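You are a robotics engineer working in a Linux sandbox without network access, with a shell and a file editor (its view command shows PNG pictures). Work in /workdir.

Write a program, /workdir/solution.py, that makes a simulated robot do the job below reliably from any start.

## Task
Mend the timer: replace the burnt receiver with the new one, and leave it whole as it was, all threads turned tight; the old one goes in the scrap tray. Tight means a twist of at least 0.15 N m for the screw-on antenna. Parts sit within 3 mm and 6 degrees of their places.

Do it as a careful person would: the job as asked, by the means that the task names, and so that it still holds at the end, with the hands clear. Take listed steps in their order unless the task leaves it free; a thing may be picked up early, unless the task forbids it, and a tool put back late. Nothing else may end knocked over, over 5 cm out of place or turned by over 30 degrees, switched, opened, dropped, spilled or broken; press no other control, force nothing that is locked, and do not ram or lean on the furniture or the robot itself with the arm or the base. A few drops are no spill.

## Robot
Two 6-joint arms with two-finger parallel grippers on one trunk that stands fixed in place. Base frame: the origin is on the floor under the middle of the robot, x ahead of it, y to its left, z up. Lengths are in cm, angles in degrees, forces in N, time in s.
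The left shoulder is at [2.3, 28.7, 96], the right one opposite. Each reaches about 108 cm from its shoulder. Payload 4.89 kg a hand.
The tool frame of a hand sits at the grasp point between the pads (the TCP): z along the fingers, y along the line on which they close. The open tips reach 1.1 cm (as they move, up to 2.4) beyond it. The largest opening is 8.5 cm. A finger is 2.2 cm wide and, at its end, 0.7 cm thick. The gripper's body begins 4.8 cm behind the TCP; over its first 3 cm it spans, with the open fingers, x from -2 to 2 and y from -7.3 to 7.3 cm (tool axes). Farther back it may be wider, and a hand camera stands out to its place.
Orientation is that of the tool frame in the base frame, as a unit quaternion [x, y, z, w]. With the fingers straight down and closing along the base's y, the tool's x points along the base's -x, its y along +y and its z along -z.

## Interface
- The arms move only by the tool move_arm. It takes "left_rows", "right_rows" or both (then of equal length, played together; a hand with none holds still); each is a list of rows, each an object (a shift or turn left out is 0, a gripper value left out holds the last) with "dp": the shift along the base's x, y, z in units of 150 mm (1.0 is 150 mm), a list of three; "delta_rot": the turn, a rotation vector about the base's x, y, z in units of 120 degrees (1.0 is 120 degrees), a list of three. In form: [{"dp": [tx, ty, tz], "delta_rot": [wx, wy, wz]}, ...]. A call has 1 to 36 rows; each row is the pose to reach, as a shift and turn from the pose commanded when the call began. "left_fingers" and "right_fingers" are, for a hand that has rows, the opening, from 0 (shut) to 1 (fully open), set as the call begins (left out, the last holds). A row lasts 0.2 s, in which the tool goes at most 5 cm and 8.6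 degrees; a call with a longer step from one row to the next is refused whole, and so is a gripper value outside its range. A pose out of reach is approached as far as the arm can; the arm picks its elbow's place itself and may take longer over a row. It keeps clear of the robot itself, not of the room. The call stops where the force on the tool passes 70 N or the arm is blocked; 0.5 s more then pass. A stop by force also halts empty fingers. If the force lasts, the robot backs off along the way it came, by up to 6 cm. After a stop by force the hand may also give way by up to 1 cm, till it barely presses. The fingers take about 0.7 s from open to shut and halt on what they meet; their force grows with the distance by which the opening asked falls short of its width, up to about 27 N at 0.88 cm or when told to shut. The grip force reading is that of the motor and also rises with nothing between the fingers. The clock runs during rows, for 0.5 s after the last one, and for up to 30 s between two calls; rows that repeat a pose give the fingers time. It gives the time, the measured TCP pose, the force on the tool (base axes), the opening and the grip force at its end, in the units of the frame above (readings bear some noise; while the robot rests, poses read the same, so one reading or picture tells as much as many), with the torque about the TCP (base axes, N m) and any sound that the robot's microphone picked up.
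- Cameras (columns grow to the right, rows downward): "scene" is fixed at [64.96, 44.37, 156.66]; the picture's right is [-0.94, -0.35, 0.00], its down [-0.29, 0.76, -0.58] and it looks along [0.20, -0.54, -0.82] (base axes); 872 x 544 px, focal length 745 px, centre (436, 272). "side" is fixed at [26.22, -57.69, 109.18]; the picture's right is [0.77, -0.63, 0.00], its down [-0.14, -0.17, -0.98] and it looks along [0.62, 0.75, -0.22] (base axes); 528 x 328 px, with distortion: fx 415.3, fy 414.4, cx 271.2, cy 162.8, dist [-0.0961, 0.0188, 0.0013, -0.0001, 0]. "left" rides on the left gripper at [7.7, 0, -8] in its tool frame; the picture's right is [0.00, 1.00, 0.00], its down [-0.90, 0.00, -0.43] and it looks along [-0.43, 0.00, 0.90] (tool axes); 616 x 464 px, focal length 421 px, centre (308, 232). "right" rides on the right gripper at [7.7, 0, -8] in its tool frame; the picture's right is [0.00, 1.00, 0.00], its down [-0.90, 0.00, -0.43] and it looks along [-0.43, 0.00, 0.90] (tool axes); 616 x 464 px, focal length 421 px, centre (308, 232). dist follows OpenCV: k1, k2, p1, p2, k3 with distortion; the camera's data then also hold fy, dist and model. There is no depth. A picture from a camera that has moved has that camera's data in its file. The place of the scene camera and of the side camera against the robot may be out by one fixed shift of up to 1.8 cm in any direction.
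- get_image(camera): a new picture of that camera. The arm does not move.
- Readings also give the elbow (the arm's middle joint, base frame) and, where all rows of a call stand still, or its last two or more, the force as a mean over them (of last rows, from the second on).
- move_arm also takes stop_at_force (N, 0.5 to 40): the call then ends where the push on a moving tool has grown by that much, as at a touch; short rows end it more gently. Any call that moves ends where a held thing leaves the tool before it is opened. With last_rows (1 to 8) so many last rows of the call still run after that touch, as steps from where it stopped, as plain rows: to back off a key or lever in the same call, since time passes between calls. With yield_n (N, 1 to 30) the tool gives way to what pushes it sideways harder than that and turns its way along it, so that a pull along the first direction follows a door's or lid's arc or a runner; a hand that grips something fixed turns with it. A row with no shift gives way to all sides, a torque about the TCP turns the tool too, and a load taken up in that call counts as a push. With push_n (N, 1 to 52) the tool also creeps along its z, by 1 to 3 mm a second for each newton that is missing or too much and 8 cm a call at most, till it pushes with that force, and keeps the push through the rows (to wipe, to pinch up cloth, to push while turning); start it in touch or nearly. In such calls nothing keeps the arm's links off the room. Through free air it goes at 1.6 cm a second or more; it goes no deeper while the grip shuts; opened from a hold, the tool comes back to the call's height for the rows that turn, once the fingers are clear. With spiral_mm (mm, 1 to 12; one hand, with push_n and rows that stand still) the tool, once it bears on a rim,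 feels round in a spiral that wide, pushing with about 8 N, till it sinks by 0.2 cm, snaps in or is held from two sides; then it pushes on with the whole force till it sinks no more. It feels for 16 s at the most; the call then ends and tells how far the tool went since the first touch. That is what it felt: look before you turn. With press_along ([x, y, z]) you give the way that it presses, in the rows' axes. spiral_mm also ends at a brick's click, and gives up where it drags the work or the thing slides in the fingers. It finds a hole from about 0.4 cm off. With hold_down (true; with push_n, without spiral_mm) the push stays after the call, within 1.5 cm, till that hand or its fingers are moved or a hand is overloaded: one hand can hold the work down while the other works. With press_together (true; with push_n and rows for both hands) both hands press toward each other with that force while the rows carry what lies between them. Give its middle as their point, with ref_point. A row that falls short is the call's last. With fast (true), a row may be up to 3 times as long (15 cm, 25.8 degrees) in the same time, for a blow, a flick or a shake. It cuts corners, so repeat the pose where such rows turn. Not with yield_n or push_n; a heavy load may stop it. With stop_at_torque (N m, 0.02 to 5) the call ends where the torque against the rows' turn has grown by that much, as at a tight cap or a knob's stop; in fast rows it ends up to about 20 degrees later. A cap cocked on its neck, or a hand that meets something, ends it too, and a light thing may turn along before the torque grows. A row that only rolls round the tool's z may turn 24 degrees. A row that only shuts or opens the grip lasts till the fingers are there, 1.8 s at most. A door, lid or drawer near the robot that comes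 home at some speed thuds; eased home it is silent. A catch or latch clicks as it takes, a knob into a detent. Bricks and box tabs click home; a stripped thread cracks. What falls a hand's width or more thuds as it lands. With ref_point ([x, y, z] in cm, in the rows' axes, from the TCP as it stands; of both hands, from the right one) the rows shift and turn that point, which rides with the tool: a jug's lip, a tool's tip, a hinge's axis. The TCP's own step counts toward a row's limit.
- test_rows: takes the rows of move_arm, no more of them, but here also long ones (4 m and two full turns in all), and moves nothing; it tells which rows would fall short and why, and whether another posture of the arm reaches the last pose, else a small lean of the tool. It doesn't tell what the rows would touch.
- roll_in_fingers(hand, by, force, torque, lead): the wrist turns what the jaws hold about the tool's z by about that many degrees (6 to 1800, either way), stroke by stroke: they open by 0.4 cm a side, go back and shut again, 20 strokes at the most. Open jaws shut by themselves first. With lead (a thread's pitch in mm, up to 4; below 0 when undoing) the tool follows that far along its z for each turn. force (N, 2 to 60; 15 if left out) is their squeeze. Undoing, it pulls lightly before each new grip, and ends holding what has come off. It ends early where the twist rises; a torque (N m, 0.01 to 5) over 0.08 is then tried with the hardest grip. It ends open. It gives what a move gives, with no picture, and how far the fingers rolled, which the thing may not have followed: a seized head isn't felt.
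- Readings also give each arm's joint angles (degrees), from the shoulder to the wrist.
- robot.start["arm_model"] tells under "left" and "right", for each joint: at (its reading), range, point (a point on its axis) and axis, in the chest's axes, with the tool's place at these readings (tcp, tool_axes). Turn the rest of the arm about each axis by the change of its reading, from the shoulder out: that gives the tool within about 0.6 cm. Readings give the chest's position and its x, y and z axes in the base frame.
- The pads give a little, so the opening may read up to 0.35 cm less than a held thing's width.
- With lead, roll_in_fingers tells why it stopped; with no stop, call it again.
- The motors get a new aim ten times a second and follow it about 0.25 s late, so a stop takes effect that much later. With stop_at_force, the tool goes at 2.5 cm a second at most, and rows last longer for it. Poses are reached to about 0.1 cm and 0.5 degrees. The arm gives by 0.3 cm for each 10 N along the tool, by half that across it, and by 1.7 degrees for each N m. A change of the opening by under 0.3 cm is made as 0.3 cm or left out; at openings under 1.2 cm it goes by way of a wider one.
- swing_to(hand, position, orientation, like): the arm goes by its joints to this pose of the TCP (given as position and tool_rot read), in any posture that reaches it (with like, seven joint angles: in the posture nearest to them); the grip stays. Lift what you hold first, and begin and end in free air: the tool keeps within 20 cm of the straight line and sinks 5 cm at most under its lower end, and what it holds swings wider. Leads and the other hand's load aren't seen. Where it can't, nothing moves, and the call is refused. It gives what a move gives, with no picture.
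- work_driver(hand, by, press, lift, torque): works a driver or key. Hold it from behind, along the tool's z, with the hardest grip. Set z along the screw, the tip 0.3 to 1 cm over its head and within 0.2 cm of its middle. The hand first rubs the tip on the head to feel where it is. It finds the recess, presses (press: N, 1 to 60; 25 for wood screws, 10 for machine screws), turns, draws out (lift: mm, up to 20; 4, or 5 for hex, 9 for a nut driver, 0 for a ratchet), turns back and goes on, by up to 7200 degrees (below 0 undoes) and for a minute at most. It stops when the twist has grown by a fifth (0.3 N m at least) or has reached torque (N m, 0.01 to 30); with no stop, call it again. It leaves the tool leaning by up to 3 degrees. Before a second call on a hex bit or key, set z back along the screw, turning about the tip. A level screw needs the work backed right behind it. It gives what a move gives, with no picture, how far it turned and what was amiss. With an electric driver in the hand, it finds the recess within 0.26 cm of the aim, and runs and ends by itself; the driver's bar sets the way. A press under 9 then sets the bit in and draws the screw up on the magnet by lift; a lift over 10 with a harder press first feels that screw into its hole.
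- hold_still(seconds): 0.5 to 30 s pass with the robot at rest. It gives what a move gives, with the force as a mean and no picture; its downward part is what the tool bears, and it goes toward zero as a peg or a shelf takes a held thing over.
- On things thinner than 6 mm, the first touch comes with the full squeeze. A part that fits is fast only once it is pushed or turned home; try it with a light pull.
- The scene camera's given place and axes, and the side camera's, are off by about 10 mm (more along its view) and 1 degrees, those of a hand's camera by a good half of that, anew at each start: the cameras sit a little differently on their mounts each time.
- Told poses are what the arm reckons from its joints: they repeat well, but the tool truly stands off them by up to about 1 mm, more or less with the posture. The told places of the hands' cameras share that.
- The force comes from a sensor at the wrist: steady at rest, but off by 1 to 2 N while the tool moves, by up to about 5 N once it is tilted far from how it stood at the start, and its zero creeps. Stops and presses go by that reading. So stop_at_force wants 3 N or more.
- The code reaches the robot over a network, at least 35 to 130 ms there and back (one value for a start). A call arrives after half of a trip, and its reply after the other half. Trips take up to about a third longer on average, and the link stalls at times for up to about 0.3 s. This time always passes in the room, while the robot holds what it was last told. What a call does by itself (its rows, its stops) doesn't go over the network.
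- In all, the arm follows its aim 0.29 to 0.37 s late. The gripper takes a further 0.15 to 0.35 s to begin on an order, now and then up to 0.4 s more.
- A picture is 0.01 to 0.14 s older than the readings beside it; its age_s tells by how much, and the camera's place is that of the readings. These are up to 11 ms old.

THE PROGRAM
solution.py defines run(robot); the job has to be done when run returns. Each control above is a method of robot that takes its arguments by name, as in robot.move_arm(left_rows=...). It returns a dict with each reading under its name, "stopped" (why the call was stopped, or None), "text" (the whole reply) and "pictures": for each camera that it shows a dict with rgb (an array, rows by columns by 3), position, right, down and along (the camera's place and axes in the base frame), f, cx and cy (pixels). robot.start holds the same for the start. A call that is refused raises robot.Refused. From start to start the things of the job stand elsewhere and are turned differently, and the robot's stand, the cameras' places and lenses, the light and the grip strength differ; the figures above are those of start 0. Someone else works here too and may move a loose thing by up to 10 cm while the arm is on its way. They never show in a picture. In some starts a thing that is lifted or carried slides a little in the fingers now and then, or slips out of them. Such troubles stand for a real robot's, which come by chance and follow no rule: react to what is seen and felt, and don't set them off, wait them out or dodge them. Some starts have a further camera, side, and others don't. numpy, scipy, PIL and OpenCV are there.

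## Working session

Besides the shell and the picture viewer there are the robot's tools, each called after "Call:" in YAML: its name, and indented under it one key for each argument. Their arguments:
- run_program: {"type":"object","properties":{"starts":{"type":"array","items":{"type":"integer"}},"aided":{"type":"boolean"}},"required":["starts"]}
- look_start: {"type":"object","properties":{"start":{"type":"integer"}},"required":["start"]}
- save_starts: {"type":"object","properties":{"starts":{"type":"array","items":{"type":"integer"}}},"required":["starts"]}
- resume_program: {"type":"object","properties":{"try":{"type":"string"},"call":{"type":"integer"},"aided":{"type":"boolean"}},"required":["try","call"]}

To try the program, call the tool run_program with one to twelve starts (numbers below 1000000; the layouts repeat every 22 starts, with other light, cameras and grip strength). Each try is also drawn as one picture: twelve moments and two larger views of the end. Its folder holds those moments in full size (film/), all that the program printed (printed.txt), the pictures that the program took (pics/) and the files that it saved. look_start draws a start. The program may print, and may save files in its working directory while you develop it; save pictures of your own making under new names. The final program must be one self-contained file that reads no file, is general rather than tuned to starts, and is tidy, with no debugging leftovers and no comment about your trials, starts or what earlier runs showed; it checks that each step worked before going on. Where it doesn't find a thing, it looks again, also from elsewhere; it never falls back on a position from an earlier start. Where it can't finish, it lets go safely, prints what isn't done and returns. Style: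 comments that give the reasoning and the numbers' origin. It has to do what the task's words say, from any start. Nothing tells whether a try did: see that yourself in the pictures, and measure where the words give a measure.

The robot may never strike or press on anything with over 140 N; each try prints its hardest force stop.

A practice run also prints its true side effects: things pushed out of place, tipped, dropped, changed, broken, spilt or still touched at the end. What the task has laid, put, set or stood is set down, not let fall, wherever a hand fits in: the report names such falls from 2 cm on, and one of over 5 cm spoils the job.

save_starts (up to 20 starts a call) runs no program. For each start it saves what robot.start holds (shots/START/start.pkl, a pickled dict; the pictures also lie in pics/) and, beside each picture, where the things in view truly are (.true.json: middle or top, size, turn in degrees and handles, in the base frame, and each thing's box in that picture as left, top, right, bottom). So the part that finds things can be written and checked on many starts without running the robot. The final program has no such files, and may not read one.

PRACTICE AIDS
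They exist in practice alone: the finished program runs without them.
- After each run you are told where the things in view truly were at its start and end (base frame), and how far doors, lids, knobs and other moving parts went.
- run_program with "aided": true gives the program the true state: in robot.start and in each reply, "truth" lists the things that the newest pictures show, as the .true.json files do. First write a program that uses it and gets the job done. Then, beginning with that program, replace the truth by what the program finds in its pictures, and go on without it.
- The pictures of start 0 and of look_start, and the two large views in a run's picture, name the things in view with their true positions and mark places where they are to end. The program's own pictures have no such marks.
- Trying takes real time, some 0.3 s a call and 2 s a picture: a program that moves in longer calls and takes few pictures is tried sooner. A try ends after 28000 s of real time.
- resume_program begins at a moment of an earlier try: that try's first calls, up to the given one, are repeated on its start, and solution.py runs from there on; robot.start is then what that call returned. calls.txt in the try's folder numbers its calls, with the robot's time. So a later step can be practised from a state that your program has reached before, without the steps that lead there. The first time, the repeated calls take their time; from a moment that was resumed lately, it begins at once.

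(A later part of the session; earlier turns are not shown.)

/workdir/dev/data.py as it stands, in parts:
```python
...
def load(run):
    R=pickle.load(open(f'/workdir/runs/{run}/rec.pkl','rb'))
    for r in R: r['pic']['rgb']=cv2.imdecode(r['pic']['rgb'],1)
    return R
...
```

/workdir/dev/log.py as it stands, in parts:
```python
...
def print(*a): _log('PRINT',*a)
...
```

Call:
run_program:
  starts: [200,201,202,203,204,205,206,207,208,209,210]

```text
start 200: the program ran to its end; ended at 412 s after 226 calls; force stops 0; side effects: none; picture: runs/032_start200/film.png
truly, at the start (base frame, cm): timer cover middle [87.5, -5.0, 78.0], turned -90.0 degrees; receiver middle [79.9, 8.9, 76.7], turned -95.0 degrees; screw-on antenna middle [87.5, -5.0, 82.6], turned -90.0 degrees; scrap tray top [87.0, -24.0, 74.4], turned -90.0 degrees; card holder middle [79.9, 8.9, 74.7], turned -95.0 degrees; scrap tray middle [87.0, -24.0, 75.2], turned -90.0 degrees
truly, at the end (base frame, cm): timer cover middle [87.5, -5.0, 78.0], turned -90.0 degrees; receiver middle [87.5, 0.8, 78.1], turned -90.0 degrees; receiver middle [87.5, -2.4, 78.1], turned -90.0 degrees; receiver middle [87.5, -7.6, 78.1], turned -90.0 degrees; receiver middle [87.5, -10.8, 78.1], turned -90.0 degrees; screw-on antenna middle [87.5, -5.0, 82.6], turned -45.0 degrees; burnt receiver middle [87.0, -24.6, 74.8], turned -93.0 degrees; scrap tray top [87.0, -24.0, 74.4], turned -90.0 degrees
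The timer is mended.

start 201: the program ran to its end; ended at 424 s after 225 calls; force stops 0; side effects: none; picture: runs/032_start201/film.png
truly, at the start (base frame, cm): timer cover middle [82.5, 10.0, 78.0], turned -90.0 degrees; receiver middle [82.4, 26.2, 76.7], turned -94.0 degrees; screw-on antenna middle [82.5, 10.0, 82.6], turned -90.0 degrees; scrap tray top [78.3, -4.8, 74.4], turned 158.0 degrees; card holder middle [82.4, 26.2, 74.7], turned -94.0 degrees; knurled nut middle [72.0, 52.7, 74.6], turned -90.0 degrees; knurled nut middle [72.0, 58.3, 74.6], turned -90.0 degrees; contact board middle [80.5, 55.5, 74.8], turned -96.0 degrees; lap timer leaflet middle [101.8, 12.1, 87.3], turned -86.0 degrees
truly, at the end (base frame, cm): timer cover middle [82.5, 10.0, 78.0], turned -90.0 degrees; receiver middle [82.5, 7.4, 78.1], turned -90.0 degrees; screw-on antenna middle [82.5, 10.0, 82.6], turned -16.0 degrees; burnt receiver middle [78.2, -4.5, 74.8], turned -142.0 degrees; scrap tray top [78.3, -4.8, 74.4], turned 158.0 degrees
The timer is mended.

start 202: the program ran to its end; ended at 420 s after 226 calls; force stops 0; side effects: none; picture: runs/032_start202/film.png
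truly, at the start (base frame, cm): timer cover middle [87.5, 5.0, 78.0], turned -90.0 degrees; receiver middle [76.0, 24.9, 76.7], turned -78.0 degrees; screw-on antenna middle [87.5, 5.0, 82.6], turned -90.0 degrees; scrap tray top [87.0, -14.0, 74.4], turned -90.0 degrees; card holder middle [76.0, 24.9, 74.7], turned -78.0 degrees; knurled nut middle [77.0, 47.7, 74.6], turned -90.0 degrees; knurled nut middle [77.0, 53.3, 74.6], turned -90.0 degrees; contact board middle [85.5, 50.5, 74.8], turned -96.0 degrees; cell spacer middle [96.0, 50.5, 74.6], turned -86.0 degrees
truly, at the end (base frame, cm): timer cover middle [87.5, 5.0, 78.0], turned -90.0 degrees; receiver middle [87.5, 2.4, 78.1], turned -90.0 degrees; screw-on antenna middle [87.5, 5.0, 82.6], turned -14.0 degrees; burnt receiver middle [86.4, -15.2, 74.8], turned -120.0 degrees; scrap tray top [87.0, -14.0, 74.4], turned -90.0 degrees
The timer is mended.

start 203: the program ran to its end; ended at 429 s after 227 calls; force stops 0; side effects: none; picture: runs/032_start203/film.png
truly, at the start (base frame, cm): timer cover middle [77.5, 0.0, 78.0], turned -90.0 degrees; receiver middle [64.7, 12.8, 76.7], turned -60.0 degrees; screw-on antenna middle [77.5, 0.0, 82.6], turned -90.0 degrees; scrap tray top [77.0, -19.0, 74.4], turned -90.0 degrees; card holder middle [64.7, 12.8, 74.7], turned -60.0 degrees
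truly, at the end (base frame, cm): timer cover middle [77.5, 0.0, 78.0], turned -90.0 degrees; receiver middle [77.5, -2.6, 78.1], turned -90.0 degrees; screw-on antenna middle [77.5, 0.0, 82.6], turned -14.0 degrees; burnt receiver middle [76.5, -19.6, 74.8], turned -115.0 degrees; scrap tray top [77.0, -19.0, 74.4], turned -90.0 degrees; knurled nut middle [67.0, 42.7, 74.6], turned -90.0 degrees; knurled nut middle [67.0, 48.3, 74.6], turned -90.0 degrees
The timer is mended.

start 204: the program ran to its end; ended at 521 s after 267 calls; force stops 0; side effects: none; picture: runs/032_start204/film.png
truly, at the start (base frame, cm): timer cover middle [82.5, 5.0, 78.0], turned -90.0 degrees; receiver middle [69.9, 23.9, 76.7], turned -111.0 degrees; screw-on antenna middle [82.5, 5.0, 82.6], turned -90.0 degrees; scrap tray top [82.0, -14.0, 74.4], turned -90.0 degrees; card holder middle [69.9, 23.9, 74.7], turned -111.0 degrees; scrap tray middle [82.0, -14.0, 75.2], turned -90.0 degrees
truly, at the end (base frame, cm): timer cover middle [82.5, 5.0, 78.0], turned -90.0 degrees; receiver middle [82.5, 2.4, 78.1], turned -90.0 degrees; screw-on antenna middle [82.5, 5.0, 82.6], turned 46.0 degrees; burnt receiver middle [82.8, -12.6, 74.8], turned -112.0 degrees; scrap tray top [82.0, -14.0, 74.4], turned -90.0 degrees; knurled nut middle [72.0, 47.7, 74.6], turned -90.0 degrees
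Again, since the antenna is not where it was.
The timer is mended.

start 205: the program ran to its end; ended at 411 s after 225 calls; force stops 0; side effects: none; picture: runs/032_start205/film.png
truly, at the start (base frame, cm): timer cover middle [82.5, 5.0, 78.0], turned -90.0 degrees; receiver middle [89.6, 24.5, 76.7], turned -53.0 degrees; screw-on antenna middle [82.5, 5.0, 82.6], turned -90.0 degrees; scrap tray top [72.8, 12.1, 74.4], turned -176.0 degrees; scrap tray middle [72.8, 12.1, 75.2], turned -176.0 degrees
truly, at the end (base frame, cm): timer cover middle [82.6, 4.9, 78.0], turned -90.0 degrees; receiver middle [82.5, 2.4, 78.1], turned -90.0 degrees; screw-on antenna middle [82.5, 5.0, 82.6], turned -16.0 degrees; burnt receiver middle [73.6, 12.6, 74.8], turned -75.0 degrees; scrap tray top [72.8, 12.1, 74.4], turned -176.0 degrees
The timer is mended.

start 206: the program ran to its end; ended at 431 s after 226 calls; force stops 0; side effects: none; picture: runs/032_start206/film.png
truly, at the start (base frame, cm): timer cover middle [87.5, 0.0, 78.0], turned -90.0 degrees; receiver middle [93.3, 15.3, 76.7], turned -115.0 degrees; screw-on antenna middle [87.5, 0.0, 82.6], turned -90.0 degrees; scrap tray top [87.0, -19.0, 74.4], turned -90.0 degrees
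truly, at the end (base frame, cm): timer cover middle [87.5, 0.0, 78.0], turned -90.0 degrees; receiver middle [87.5, -2.6, 78.1], turned -90.0 degrees; screw-on antenna middle [87.5, 0.0, 82.6], turned -15.0 degrees; burnt receiver middle [87.0, -20.3, 74.8], turned -92.0 degrees; scrap tray top [87.0, -19.0, 74.4], turned -90.0 degrees
The timer is mended.

start 207: the program ran to its end; ended at 436 s after 228 calls; force stops 0; side effects: none; picture: runs/032_start207/film.png
truly, at the start (base frame, cm): timer cover middle [77.5, 5.0, 78.0], turned -90.0 degrees; receiver middle [66.1, 20.5, 76.7], turned -106.0 degrees; screw-on antenna middle [77.5, 5.0, 82.6], turned -90.0 degrees; scrap tray top [77.0, -14.0, 74.4], turned -90.0 degrees; card holder middle [66.1, 20.5, 74.7], turned -106.0 degrees; lap timer leaflet middle [95.3, 13.3, 87.3], turned -90.0 degrees; knurled nut middle [67.0, 47.7, 74.6], turned -90.0 degrees; contact board middle [75.5, 50.5, 74.8], turned -96.0 degrees; knurled nut middle [67.0, 53.3, 74.6], turned -90.0 degrees
truly, at the end (base frame, cm): timer cover middle [77.5, 5.0, 78.0], turned -90.0 degrees; receiver middle [77.5, 2.4, 78.1], turned -90.0 degrees; screw-on antenna middle [77.5, 5.0, 82.6], turned -14.0 degrees; burnt receiver middle [77.1, -13.7, 74.8], turned -118.0 degrees; scrap tray top [77.0, -14.0, 74.4], turned -90.0 degrees; knurled nut middle [67.0, 47.7, 74.6], turned -90.0 degrees; knurled nut middle [67.0, 53.3, 74.6], turned -90.0 degrees; card holder middle [66.1, 20.5, 74.7], turned -106.0 degrees
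The timer is mended.

start 208: the program ran to its end; ended at 426 s after 224 calls; force stops 0; side effects: none; picture: runs/032_start208/film.png
truly, at the start (base frame, cm): timer cover middle [82.5, 0.0, 78.0], turned -90.0 degrees; receiver middle [70.0, 20.0, 76.7], turned -110.0 degrees; screw-on antenna middle [82.5, 0.0, 82.6], turned -90.0 degrees; scrap tray top [82.2, -14.7, 74.4], turned 12.0 degrees; card holder middle [70.0, 20.0, 74.7], turned -110.0 degrees; scrap tray middle [82.2, -14.7, 75.2], turned 12.0 degrees; knurled nut middle [72.0, 42.7, 74.6], turned -90.0 degrees
truly, at the end (base frame, cm): timer cover middle [82.5, 0.0, 78.0], turned -90.0 degrees; receiver middle [82.5, -2.6, 78.1], turned -90.0 degrees; screw-on antenna middle [82.5, 0.0, 82.6], turned -14.0 degrees; burnt receiver middle [81.8, -14.4, 74.8], turned -73.0 degrees; scrap tray top [82.2, -14.7, 74.4], turned 12.0 degrees
The timer is mended.

start 209: the program ran to its end; ended at 436 s after 224 calls; force stops 0; side effects: none; picture: runs/032_start209/film.png
truly, at the start (base frame, cm): timer cover middle [87.5, -5.0, 78.0], turned -90.0 degrees; receiver middle [78.0, 0.9, 76.7], turned -101.0 degrees; screw-on antenna middle [87.5, -5.0, 82.6], turned -90.0 degrees; scrap tray top [87.0, -24.0, 74.4], turned -90.0 degrees; scrap tray middle [87.0, -24.0, 75.2], turned -90.0 degrees; card holder middle [78.0, 0.9, 74.7], turned -101.0 degrees
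truly, at the end (base frame, cm): timer cover middle [87.5, -5.0, 78.0], turned -90.0 degrees; receiver middle [87.5, 0.8, 78.1], turned -90.0 degrees; receiver middle [87.5, -2.4, 78.1], turned -90.0 degrees; receiver middle [87.5, -7.6, 78.1], turned -89.0 degrees; receiver middle [87.5, -10.8, 78.1], turned -90.0 degrees; screw-on antenna middle [87.5, -5.0, 82.6], turned -88.0 degrees; burnt receiver middle [87.0, -26.0, 74.8], turned -92.0 degrees; scrap tray top [87.0, -24.0, 74.4], turned -90.0 degrees
The timer is mended.

start 210: the program ran to its end; ended at 440 s after 227 calls; force stops 0; side effects: none; picture: runs/032_start210/film.png
truly, at the start (base frame, cm): timer cover middle [77.5, 10.0, 78.0], turned -90.0 degrees; receiver middle [68.1, 22.4, 76.7], turned -80.0 degrees; screw-on antenna middle [77.5, 10.0, 82.6], turned -90.0 degrees; scrap tray top [78.8, -5.6, 74.4], turned -172.0 degrees; card holder middle [68.1, 22.4, 74.7], turned -80.0 degrees; scrap tray middle [78.8, -5.6, 75.2], turned -172.0 degrees
truly, at the end (base frame, cm): timer cover middle [77.5, 10.0, 78.0], turned -90.0 degrees; receiver middle [77.5, 7.4, 78.1], turned -90.0 degrees; screw-on antenna middle [77.5, 10.0, 82.6], turned -15.0 degrees; burnt receiver middle [78.6, -6.4, 74.8], turned -106.0 degrees; scrap tray top [78.8, -5.6, 74.4], turned -172.0 degrees
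The timer is mended.
```

View /workdir/runs/032_start204/film.png

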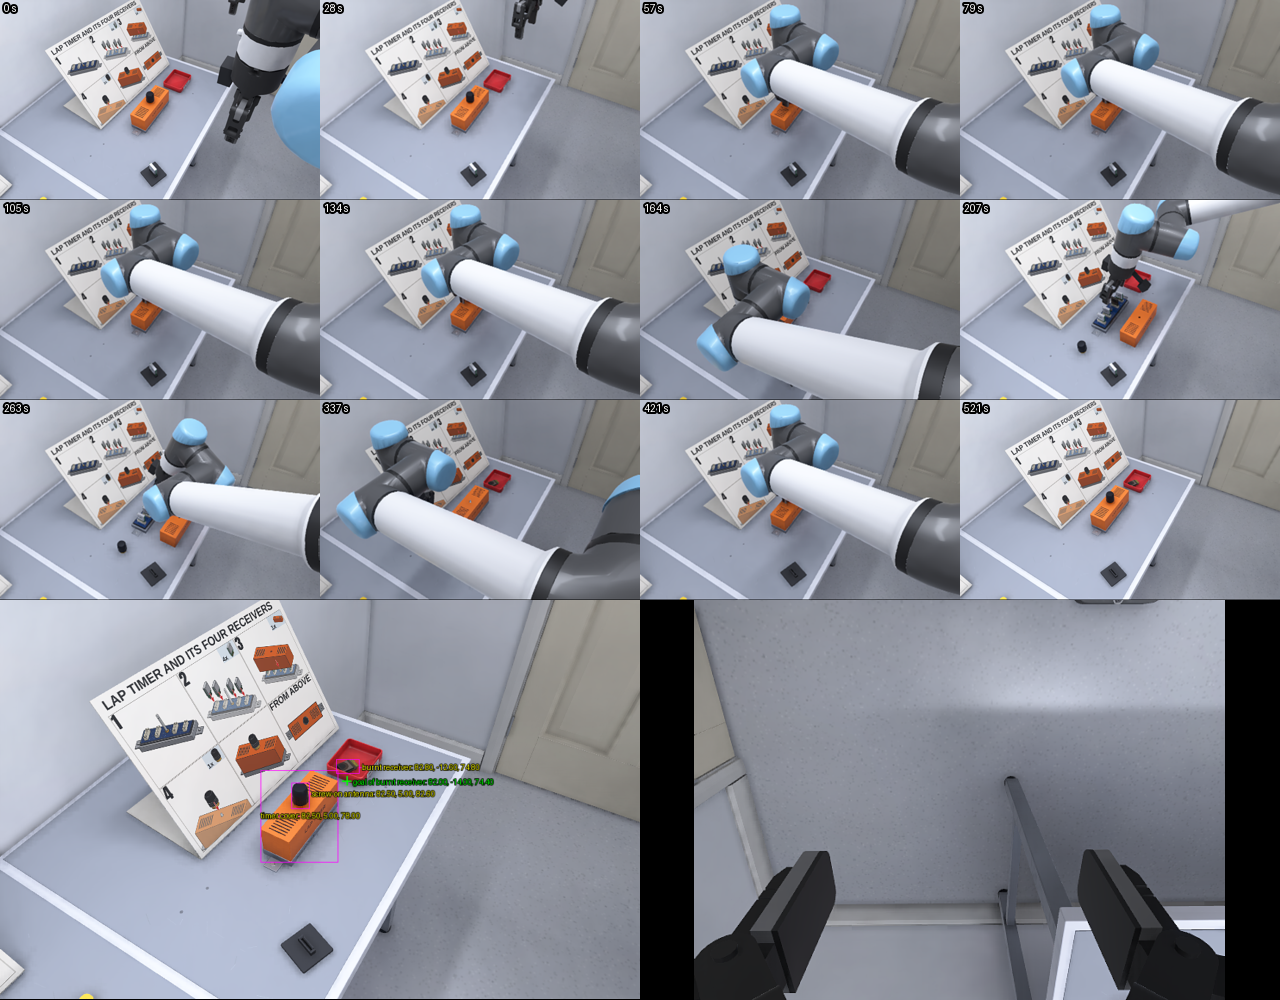

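```bash
cd /workdir/runs/032_start204; ls; ls pics | wc -l; cat printed.txt; cut -c1-200 calls.txt | sed -n '150,215p'
```

```text
calls.txt
film
film.png
pics
printed.txt
solution.py
132
Again, since the antenna is not where it was.
The timer is mended.
150 288.4 s move_arm
151 292.0 s move_arm
152 294.4 s move_arm
153 294.6 s get_image
154 297.1 s move_arm
155 300.1 s move_arm
156 300.2 s get_image
157 301.5 s move_arm
158 303.7 s move_arm
159 305.3 s move_arm
160 307.3 s move_arm
161 310.9 s move_arm
162 311.0 s get_image
163 313.1 s move_arm
164 313.2 s get_image
165 314.9 s move_arm
166 315.0 s get_image
167 317.7 s move_arm
168 317.9 s get_image
169 320.5 s move_arm
170 320.6 s get_image
171 323.0 s move_arm
172 323.1 s get_image
173 337.1 s move_arm
174 337.2 s get_image
175 338.7 s move_arm
176 338.8 s get_image
177 342.1 s move_arm
178 342.2 s get_image
179 344.3 s move_arm
180 345.7 s move_arm
181 350.1 s move_arm
182 350.2 s get_image
183 353.7 s move_arm
184 355.1 s move_arm
185 356.9 s move_arm
186 357.0 s get_image
187 358.8 s move_arm
188 363.2 s move_arm
189 363.4 s get_image
190 364.8 s move_arm
191 364.9 s get_image
192 368.2 s move_arm
193 368.3 s get_image
194 369.9 s move_arm
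195 371.3 s move_arm
196 377.7 s move_arm
197 377.9 s get_image
198 381.3 s move_arm
199 382.7 s move_arm
200 384.5 s move_arm
201 384.6 s get_image
202 386.0 s move_arm
203 390.2 s move_arm
204 390.3 s get_image
205 391.7 s move_arm
206 391.9 s get_image
207 395.1 s move_arm
208 395.2 s get_image
209 396.7 s move_arm
210 398.1 s move_arm
211 401.7 s move_arm
212 401.8 s get_image
213 404.1 s move_arm
214 404.2 s get_image
215 405.7 s move_arm
```

```bash
cd /workdir/runs/032_start204; ls pics | grep png | tr '\n' ' '; python3 - <<'E'
from PIL import Image, ImageDraw
import glob,os
fs=sorted(glob.glob('pics/*.png'))
sel=[f for f in fs if 88<=int(os.path.basename(f)[:3])<=100 or 159<=int(os.path.basename(f)[:3])<=200]
print(sel)
E
```

```text
000_left.png 000_right.png 000_scene.png 000_side.png 004_left.png 006_left.png 009_left.png 012_left.png 015_left.png 019_right.png 021_right.png 024_right.png 027_right.png 030_right.png 034_left.png 101_left.png 105_left.png 109_left.png 111_left.png 116_left.png 121_left.png 124_right.png 127_right.png 129_right.png 131_right.png 135_left.png 137_left.png 141_left.png 143_left.png 150_left.png 152_left.png 154_left.png 157_left.png 159_left.png 163_left.png 166_left.png 168_left.png 174_left.png 177_left.png 179_left.png 181_left.png 186_left.png 189_left.png 196_left.png 198_left.png 200_left.png 202_left.png 204_left.png 206_left.png 209_left.png 211_left.png 213_left.png 217_left.png 222_left.png 225_left.png 227_left.png 229_left.png 234_left.png 238_left.png 241_left.png 243_left.png 245_left.png 250_left.png 252_left.png 306_left.png 308_left.png ['pics/159_left.png', 'pics/163_left.png', 'pics/166_left.png', 'pics/168_left.png', 'pics/174_left.png', 'pics/177_left.png', 'pics/179_left.png', 'pics/181_left.png', 'pics/186_left.png',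 'pics/189_left.png', 'pics/196_left.png', 'pics/198_left.png', 'pics/200_left.png']
```

```bash
cd /workdir/runs/032_start204; python3 - <<'E'
from PIL import Image, ImageDraw
import glob,os
n=[105,189,196,198,200,202,204,206,209,211,213,217,222,225,227,229,234,238,241,243]
W,H=308,232
im=Image.new('RGB',(W*5,H*4))
for i,k in enumerate(n):
    a=Image.open(f'pics/{k:03d}_left.png').resize((W,H)); ImageDraw.Draw(a).text((4,4),str(k),fill=(255,255,0))
    im.paste(a,(W*(i%5),H*(i//5)))
im.save('/tmp/a.png')
E
```

```text
(no output)
```

View /tmp/a.png

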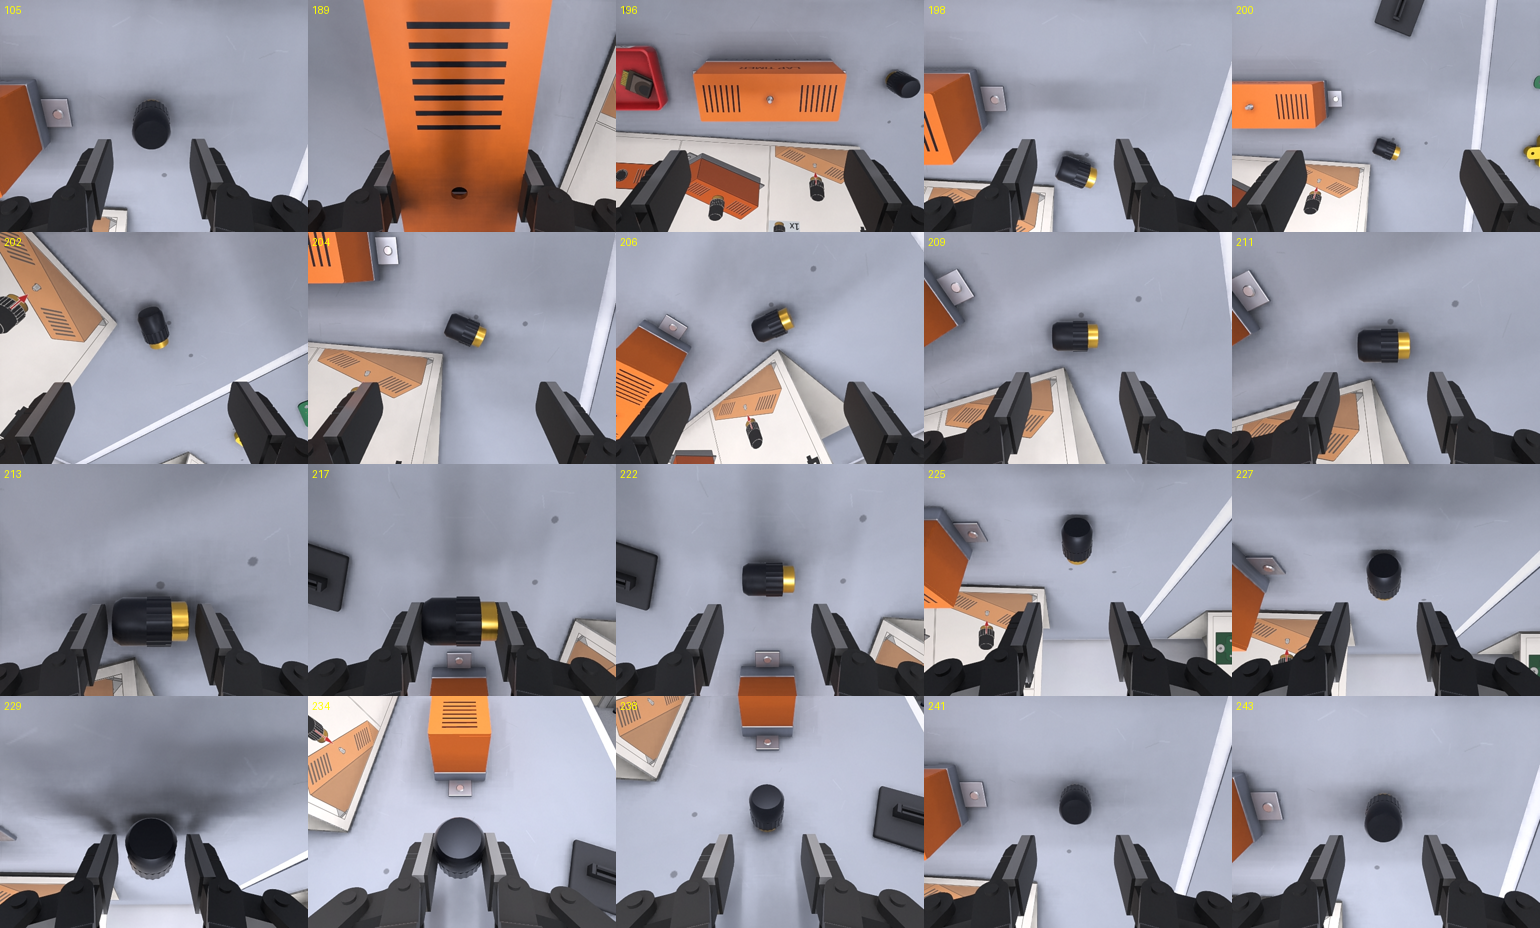

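```bash
cd /workdir/runs/032_start204; for k in 105 196 198 200; do python3 -c "
import json;d=json.load(open('pics/${k}_left.json'));print($k,{k:d[k] for k in d if k in ('position','along','right')})"; done; ls film; sed -n '158,166p' calls.txt
```

```text
105 {'position': [74.84, 21.92, 90.09], 'right': [-0.001, 1.0, -0.0021], 'along': [0.4248, -0.0014, -0.9053]}
196 {'position': [72.93, 4.67, 101.52], 'right': [0.0003, 1.0, 0.0016], 'along': [0.4735, 0.0013, -0.8809]}
198 {'position': [74.85, 21.91, 93.18], 'right': [0.0007, 1.0, 0.0011], 'along': [0.4305, 0.0007, -0.9026]}
200 {'position': [77.03, 21.54, 106.58], 'right': [0.0015, 1.0, 0.0026], 'along': [0.2345, 0.0022, -0.9721]}
00_0s.png
01_28s.png
02_57s.png
03_79s.png
04_105s.png
05_134s.png
06_164s.png
07_207s.png
08_263s.png
09_337s.png
10_421s.png
11_521s.png
158 303.7 s move_arm
159 305.3 s move_arm
160 307.3 s move_arm
161 310.9 s move_arm
162 311.0 s get_image
163 313.1 s move_arm
164 313.2 s get_image
165 314.9 s move_arm
166 315.0 s get_image
```

Call:
run_program:
  starts: [211,212,213,214,215,216,217,218,219,220,221]

```text
start 211: the program ran to its end; ended at 424 s after 226 calls; force stops 0; side effects: none; picture: runs/033_start211/film.png
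truly, at the start (base frame, cm): timer cover middle [87.5, -5.0, 78.0], turned -90.0 degrees; receiver middle [81.7, 11.6, 76.7], turned -74.0 degrees; screw-on antenna middle [87.5, -5.0, 82.6], turned -90.0 degrees; scrap tray top [87.0, -24.0, 74.4], turned -90.0 degrees; scrap tray middle [87.0, -24.0, 75.2], turned -90.0 degrees; card holder middle [81.7, 11.6, 74.7], turned -74.0 degrees; knurled nut middle [77.0, 37.7, 74.6], turned -90.0 degrees
truly, at the end (base frame, cm): timer cover middle [87.6, -5.0, 78.0], turned -90.0 degrees; receiver middle [87.5, 0.8, 78.1], turned -90.0 degrees; receiver middle [87.5, -7.6, 78.1], turned -90.0 degrees; screw-on antenna middle [87.5, -5.0, 82.6], turned -50.0 degrees; burnt receiver middle [87.0, -22.7, 74.8], turned -88.0 degrees; scrap tray top [87.0, -24.0, 74.4], turned -90.0 degrees
The timer is mended.

start 212: the program ran to its end; ended at 409 s after 213 calls; force stops 0; side effects: none; picture: runs/033_start212/film.png
truly, at the start (base frame, cm): timer cover middle [69.0, -47.7, 78.0], turned -135.0 degrees; receiver middle [73.4, -32.3, 76.7], turned -129.0 degrees; screw-on antenna middle [69.0, -47.7, 82.6], turned -135.0 degrees; scrap tray top [59.6, -42.3, 74.4], turned 92.0 degrees; scrap tray middle [59.6, -42.3, 75.2], turned 92.0 degrees
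truly, at the end (base frame, cm): timer cover middle [68.9, -47.7, 78.0], turned -135.0 degrees; receiver middle [67.1, -49.6, 78.1], turned -135.0 degrees; screw-on antenna middle [69.0, -47.7, 82.6], turned -102.0 degrees; burnt receiver middle [59.7, -42.4, 74.8], turned -121.0 degrees; scrap tray top [59.6, -42.3, 74.4], turned 92.0 degrees; scrap tray middle [59.6, -42.3, 75.2], turned 92.0 degrees
The timer is mended.

start 213: the program ran to its end; ended at 392 s after 213 calls; force stops 0; side effects: none; picture: runs/033_start213/film.png
truly, at the start (base frame, cm): timer cover middle [87.5, 15.0, 78.0], turned -90.0 degrees; receiver middle [77.6, 27.8, 76.7], turned -96.0 degrees; screw-on antenna middle [87.5, 15.0, 82.6], turned -90.0 degrees; scrap tray top [78.7, 16.3, 74.4], turned -94.0 degrees; card holder middle [77.6, 27.8, 74.7], turned -96.0 degrees; scrap tray middle [78.7, 16.3, 75.2], turned -94.0 degrees; knurled nut middle [77.0, 57.7, 74.6], turned -90.0 degrees
truly, at the end (base frame, cm): timer cover middle [87.5, 15.0, 78.0], turned -90.0 degrees; receiver middle [87.5, 12.4, 78.1], turned -90.0 degrees; screw-on antenna middle [87.5, 15.0, 82.6], turned -23.0 degrees; burnt receiver middle [78.8, 17.0, 74.8], turned -91.0 degrees; scrap tray top [78.7, 16.3, 74.4], turned -94.0 degrees
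The timer is mended.

start 214: the program ran to its end; ended at 444 s after 227 calls; force stops 0; side effects: none; picture: runs/033_start214/film.png
truly, at the start (base frame, cm): timer cover middle [77.5, 10.0, 78.0], turned -90.0 degrees; receiver middle [70.0, 21.1, 76.7], turned -89.0 degrees; screw-on antenna middle [77.5, 10.0, 82.6], turned -90.0 degrees; scrap tray top [77.0, -9.0, 74.4], turned -90.0 degrees; card holder middle [70.0, 21.1, 74.7], turned -89.0 degrees; knurled nut middle [67.0, 52.7, 74.6], turned -90.0 degrees; scrap tray middle [77.0, -9.0, 75.2], turned -90.0 degrees; knurled nut middle [67.0, 58.3, 74.6], turned -90.0 degrees
truly, at the end (base frame, cm): timer cover middle [77.5, 10.0, 78.0], turned -90.0 degrees; receiver middle [77.5, 7.4, 78.1], turned -90.0 degrees; screw-on antenna middle [77.5, 10.0, 82.6], turned -15.0 degrees; burnt receiver middle [77.5, -8.3, 74.8], turned -114.0 degrees; scrap tray top [77.0, -9.0, 74.4], turned -90.0 degrees
The timer is mended.

start 215: the program ran to its end; ended at 443 s after 227 calls; force stops 0; side effects: none; picture: runs/033_start215/film.png
truly, at the start (base frame, cm): timer cover middle [82.5, 5.0, 78.0], turned -90.0 degrees; receiver middle [92.5, 25.6, 76.7], turned -99.0 degrees; screw-on antenna middle [82.5, 5.0, 82.6], turned -90.0 degrees; scrap tray top [82.0, -14.0, 74.4], turned -90.0 degrees
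truly, at the end (base frame, cm): timer cover middle [82.5, 4.9, 78.0], turned -90.0 degrees; receiver middle [82.5, 2.4, 78.1], turned -90.0 degrees; screw-on antenna middle [82.5, 5.0, 82.6], turned -20.0 degrees; burnt receiver middle [81.3, -15.3, 74.8], turned -122.0 degrees; scrap tray top [82.0, -14.0, 74.4], turned -90.0 degrees
The timer is mended.

start 216: the program ran to its end; ended at 453 s after 227 calls; force stops 0; side effects: none; picture: runs/033_start216/film.png
truly, at the start (base frame, cm): timer cover middle [87.5, 0.0, 78.0], turned -90.0 degrees; receiver middle [81.1, 20.1, 76.7], turned -56.0 degrees; screw-on antenna middle [87.5, 0.0, 82.6], turned -90.0 degrees; scrap tray top [77.7, 2.1, 74.4], turned -67.0 degrees; card holder middle [81.1, 20.1, 74.7], turned -56.0 degrees; knurled nut middle [77.0, 42.7, 74.6], turned -90.0 degrees
truly, at the end (base frame, cm): timer cover middle [87.5, 0.0, 78.0], turned -90.0 degrees; receiver middle [87.5, -2.6, 78.1], turned -90.0 degrees; screw-on antenna middle [87.5, 0.0, 82.6], turned -51.0 degrees; burnt receiver middle [77.9, 1.8, 74.8], turned -23.0 degrees; scrap tray top [77.7, 2.1, 74.4], turned -67.0 degrees
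The timer is mended.

start 217: the program ran to its end; ended at 457 s after 230 calls; force stops 0; side effects: none; picture: runs/033_start217/film.png
truly, at the start (base frame, cm): timer cover middle [82.5, 10.0, 78.0], turned -90.0 degrees; receiver middle [83.9, 30.6, 76.7], turned -82.0 degrees; screw-on antenna middle [82.5, 10.0, 82.6], turned -90.0 degrees; scrap tray top [82.0, -9.0, 74.4], turned -90.0 degrees; scrap tray middle [82.0, -9.0, 75.2], turned -90.0 degrees
truly, at the end (base frame, cm): timer cover middle [82.5, 10.0, 78.0], turned -90.0 degrees; receiver middle [82.5, 7.4, 78.1], turned -90.0 degrees; screw-on antenna middle [82.5, 10.0, 82.6], turned -75.0 degrees; burnt receiver middle [82.5, -8.1, 74.8], turned -153.0 degrees; scrap tray top [82.0, -9.0, 74.4], turned -90.0 degrees
The timer is mended.

start 218: the program ran to its end; ended at 444 s after 240 calls; force stops 0; side effects: none; picture: runs/033_start218/film.png
truly, at the start (base frame, cm): timer cover middle [77.5, 15.0, 78.0], turned -90.0 degrees; receiver middle [82.0, 35.9, 76.7], turned -92.0 degrees; screw-on antenna middle [77.5, 15.0, 82.6], turned -90.0 degrees; scrap tray top [77.0, -4.0, 74.4], turned -90.0 degrees; knurled nut middle [67.0, 57.7, 74.6], turned -90.0 degrees; knurled nut middle [67.0, 63.3, 74.6], turned -90.0 degrees; contact board middle [75.5, 60.5, 74.8], turned -96.0 degrees; card holder middle [82.0, 35.9, 74.7], turned -92.0 degrees; cell spacer middle [86.0, 60.5, 74.6], turned -86.0 degrees; scrap tray middle [77.0, -4.0, 75.2], turned -90.0 degrees
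truly, at the end (base frame, cm): timer cover middle [77.5, 15.1, 78.0], turned -90.0 degrees; receiver middle [77.5, 12.4, 78.1], turned -90.0 degrees; screw-on antenna middle [77.5, 15.0, 82.6], turned -24.0 degrees; burnt receiver middle [76.8, -4.4, 74.8], turned -120.0 degrees; scrap tray top [77.0, -4.0, 74.4], turned -90.0 degrees; knurled nut middle [67.0, 57.7, 74.6], turned -90.0 degrees
Again, since the cover slipped out.
The timer is mended.

start 219: the program ran to its end; ended at 427 s after 226 calls; force stops 0; side effects: none; picture: runs/033_start219/film.png
truly, at the start (base frame, cm): timer cover middle [87.5, 5.0, 78.0], turned -90.0 degrees; receiver middle [77.6, 16.1, 76.7], turned -85.0 degrees; screw-on antenna middle [87.5, 5.0, 82.6], turned -90.0 degrees; scrap tray top [87.0, -14.0, 74.4], turned -90.0 degrees; card holder middle [77.6, 16.1, 74.7], turned -85.0 degrees; scrap tray middle [87.0, -14.0, 75.2], turned -90.0 degrees
truly, at the end (base frame, cm): timer cover middle [87.5, 5.0, 78.0], turned -90.0 degrees; receiver middle [87.5, 2.4, 78.1], turned -90.0 degrees; screw-on antenna middle [87.5, 5.0, 82.6], turned -16.0 degrees; burnt receiver middle [87.6, -13.1, 74.8], turned -116.0 degrees; scrap tray top [87.0, -14.0, 74.4], turned -90.0 degrees
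The timer is mended.

start 220: the program ran to its end; ended at 441 s after 228 calls; force stops 0; side effects: none; picture: runs/033_start220/film.png
truly, at the start (base frame, cm): timer cover middle [82.5, 0.0, 78.0], turned -90.0 degrees; receiver middle [74.1, 18.4, 76.7], turned -75.0 degrees; screw-on antenna middle [82.5, 0.0, 82.6], turned -90.0 degrees; scrap tray top [82.0, -19.0, 74.4], turned -90.0 degrees; card holder middle [74.1, 18.4, 74.7], turned -75.0 degrees; knurled nut middle [72.0, 42.7, 74.6], turned -90.0 degrees
truly, at the end (base frame, cm): timer cover middle [82.5, -0.1, 78.0], turned -90.0 degrees; receiver middle [82.5, -2.6, 78.1], turned -89.0 degrees; screw-on antenna middle [82.5, 0.0, 82.6], turned -8.0 degrees; burnt receiver middle [81.6, -20.0, 74.8], turned -134.0 degrees; scrap tray top [82.0, -19.0, 74.4], turned -90.0 degrees; knurled nut middle [72.0, 42.7, 74.6], turned -90.0 degrees; knurled nut middle [72.0, 48.3, 74.6], turned -90.0 degrees
The timer is mended.

start 221: the program ran to its end; ended at 477 s after 239 calls; force stops 0; side effects: none; picture: runs/033_start221/film.png
truly, at the start (base frame, cm): timer cover middle [77.5, 0.0, 78.0], turned -90.0 degrees; receiver middle [74.6, 16.3, 76.7], turned -80.0 degrees; screw-on antenna middle [77.5, 0.0, 82.6], turned -90.0 degrees; scrap tray top [83.1, -14.0, 74.4], turned 170.0 degrees; card holder middle [74.6, 16.3, 74.7], turned -80.0 degrees; scrap tray middle [83.1, -14.0, 75.2], turned 170.0 degrees; knurled nut middle [67.0, 42.7, 74.6], turned -90.0 degrees
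truly, at the end (base frame, cm): timer cover middle [77.5, 0.0, 78.0], turned -90.0 degrees; receiver middle [77.5, -2.6, 78.1], turned -90.0 degrees; screw-on antenna middle [77.5, 0.0, 82.6], turned -26.0 degrees; burnt receiver middle [82.1, -14.2, 74.8], turned -119.0 degrees; scrap tray top [83.1, -14.0, 74.4], turned 170.0 degrees; knurled nut middle [67.0, 42.7, 74.6], turned -90.0 degrees; knurled nut middle [67.0, 48.3, 74.6], turned -90.0 degrees
Again, since the antenna is not where it was.
The timer is mended.
```

```bash
cd /workdir; cat > /tmp/sheet.py <<'E'
import sys,glob,os
from PIL import Image, ImageDraw
run,lo,hi,out=sys.argv[1],int(sys.argv[2]),int(sys.argv[3]),sys.argv[4]
fs=[f for f in sorted(glob.glob(f'/workdir/runs/{run}/pics/*.png')) if lo<=int(os.path.basename(f)[:3])<=hi]
W,H=308,232
im=Image.new('RGB',(W*5,H*((len(fs)+4)//5)))
for i,f in enumerate(fs):
    a=Image.open(f).resize((W,H)); ImageDraw.Draw(a).text((4,4),os.path.basename(f),fill=(255,255,0))
    im.paste(a,(W*(i%5),H*(i//5)))
im.save(out); print(len(fs))
E
ls runs/033_start218/pics | grep png | tr '\n' ' '; echo; ls runs/033_start221/pics | grep png | tr '\n' ' '; echo; ls runs/033_start220/pics | grep png | tr '\n' ' '
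```

```text
000_left.png 000_right.png 000_scene.png 000_side.png 003_left.png 006_left.png 009_left.png 011_left.png 014_left.png 018_right.png 020_right.png 023_right.png 025_right.png 028_right.png 032_left.png 098_left.png 102_left.png 106_left.png 108_left.png 113_left.png 118_left.png 121_right.png 124_right.png 126_right.png 128_right.png 132_left.png 134_left.png 138_left.png 140_left.png 147_left.png 149_left.png 152_left.png 154_left.png 156_left.png 160_left.png 163_left.png 165_left.png 172_left.png 174_left.png 176_left.png 178_left.png 184_left.png 186_left.png 188_left.png 190_left.png 193_left.png 195_left.png 199_left.png 203_left.png 209_left.png 211_left.png 213_left.png 216_left.png 220_left.png 222_left.png 277_left.png 279_left.png 
000_left.png 000_right.png 000_scene.png 000_side.png 004_left.png 006_left.png 009_left.png 011_left.png 014_left.png 018_right.png 020_right.png 023_right.png 025_right.png 028_right.png 032_left.png 099_left.png 103_left.png 107_left.png 109_left.png 114_left.png 119_left.png 122_right.png 125_right.png 127_right.png 129_right.png 131_right.png 133_right.png 138_right.png 140_right.png 147_right.png 150_left.png 154_right.png 156_right.png 158_right.png 163_right.png 165_right.png 167_right.png 174_right.png 176_right.png 179_left.png 182_left.png 186_left.png 189_left.png 196_left.png 200_right.png 202_right.png 204_right.png 206_right.png 208_right.png 211_right.png 213_right.png 215_right.png 219_right.png 221_right.png 278_right.png 280_right.png 
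000_left.png 000_right.png 000_scene.png 000_side.png 004_left.png 006_left.png 009_left.png 011_left.png 014_left.png 018_right.png 020_right.png 023_right.png 025_right.png 028_right.png 032_left.png 099_left.png 103_left.png 107_left.png 109_left.png 114_left.png 119_left.png 122_right.png 125_right.png 127_right.png 129_right.png 133_left.png 135_left.png 140_left.png 143_left.png 149_left.png 152_left.png 155_right.png 157_right.png 159_right.png 164_right.png 166_right.png 168_right.png 175_right.png 177_right.png 179_right.png 182_right.png 186_right.png 189_right.png 196_right.png 200_left.png 202_left.png 204_left.png 208_left.png 210_left.png 265_left.png 268_left.png 
```

```bash
cd /workdir; python3 /tmp/sheet.py 033_start218 172 216 /tmp/a.png; python3 /tmp/sheet.py 033_start221 186 221 /tmp/b.png; for k in 196_left 200_right; do python3 -c "
import json;d=json.load(open('runs/033_start221/pics/${k}.json'));print('$k',{k:d[k] for k in d if k in ('position','along','right')})"; done
```

```text
16
13
196_left {'position': [68.0, 0.4, 101.55], 'right': [-0.0036, 1.0, -0.0013], 'along': [0.4767, 0.0006, -0.879]}
200_right {'position': [62.97, -14.95, 92.92], 'right': [-0.0027, 1.0, -0.001], 'along': [0.4307, 0.0003, -0.9025]}
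```

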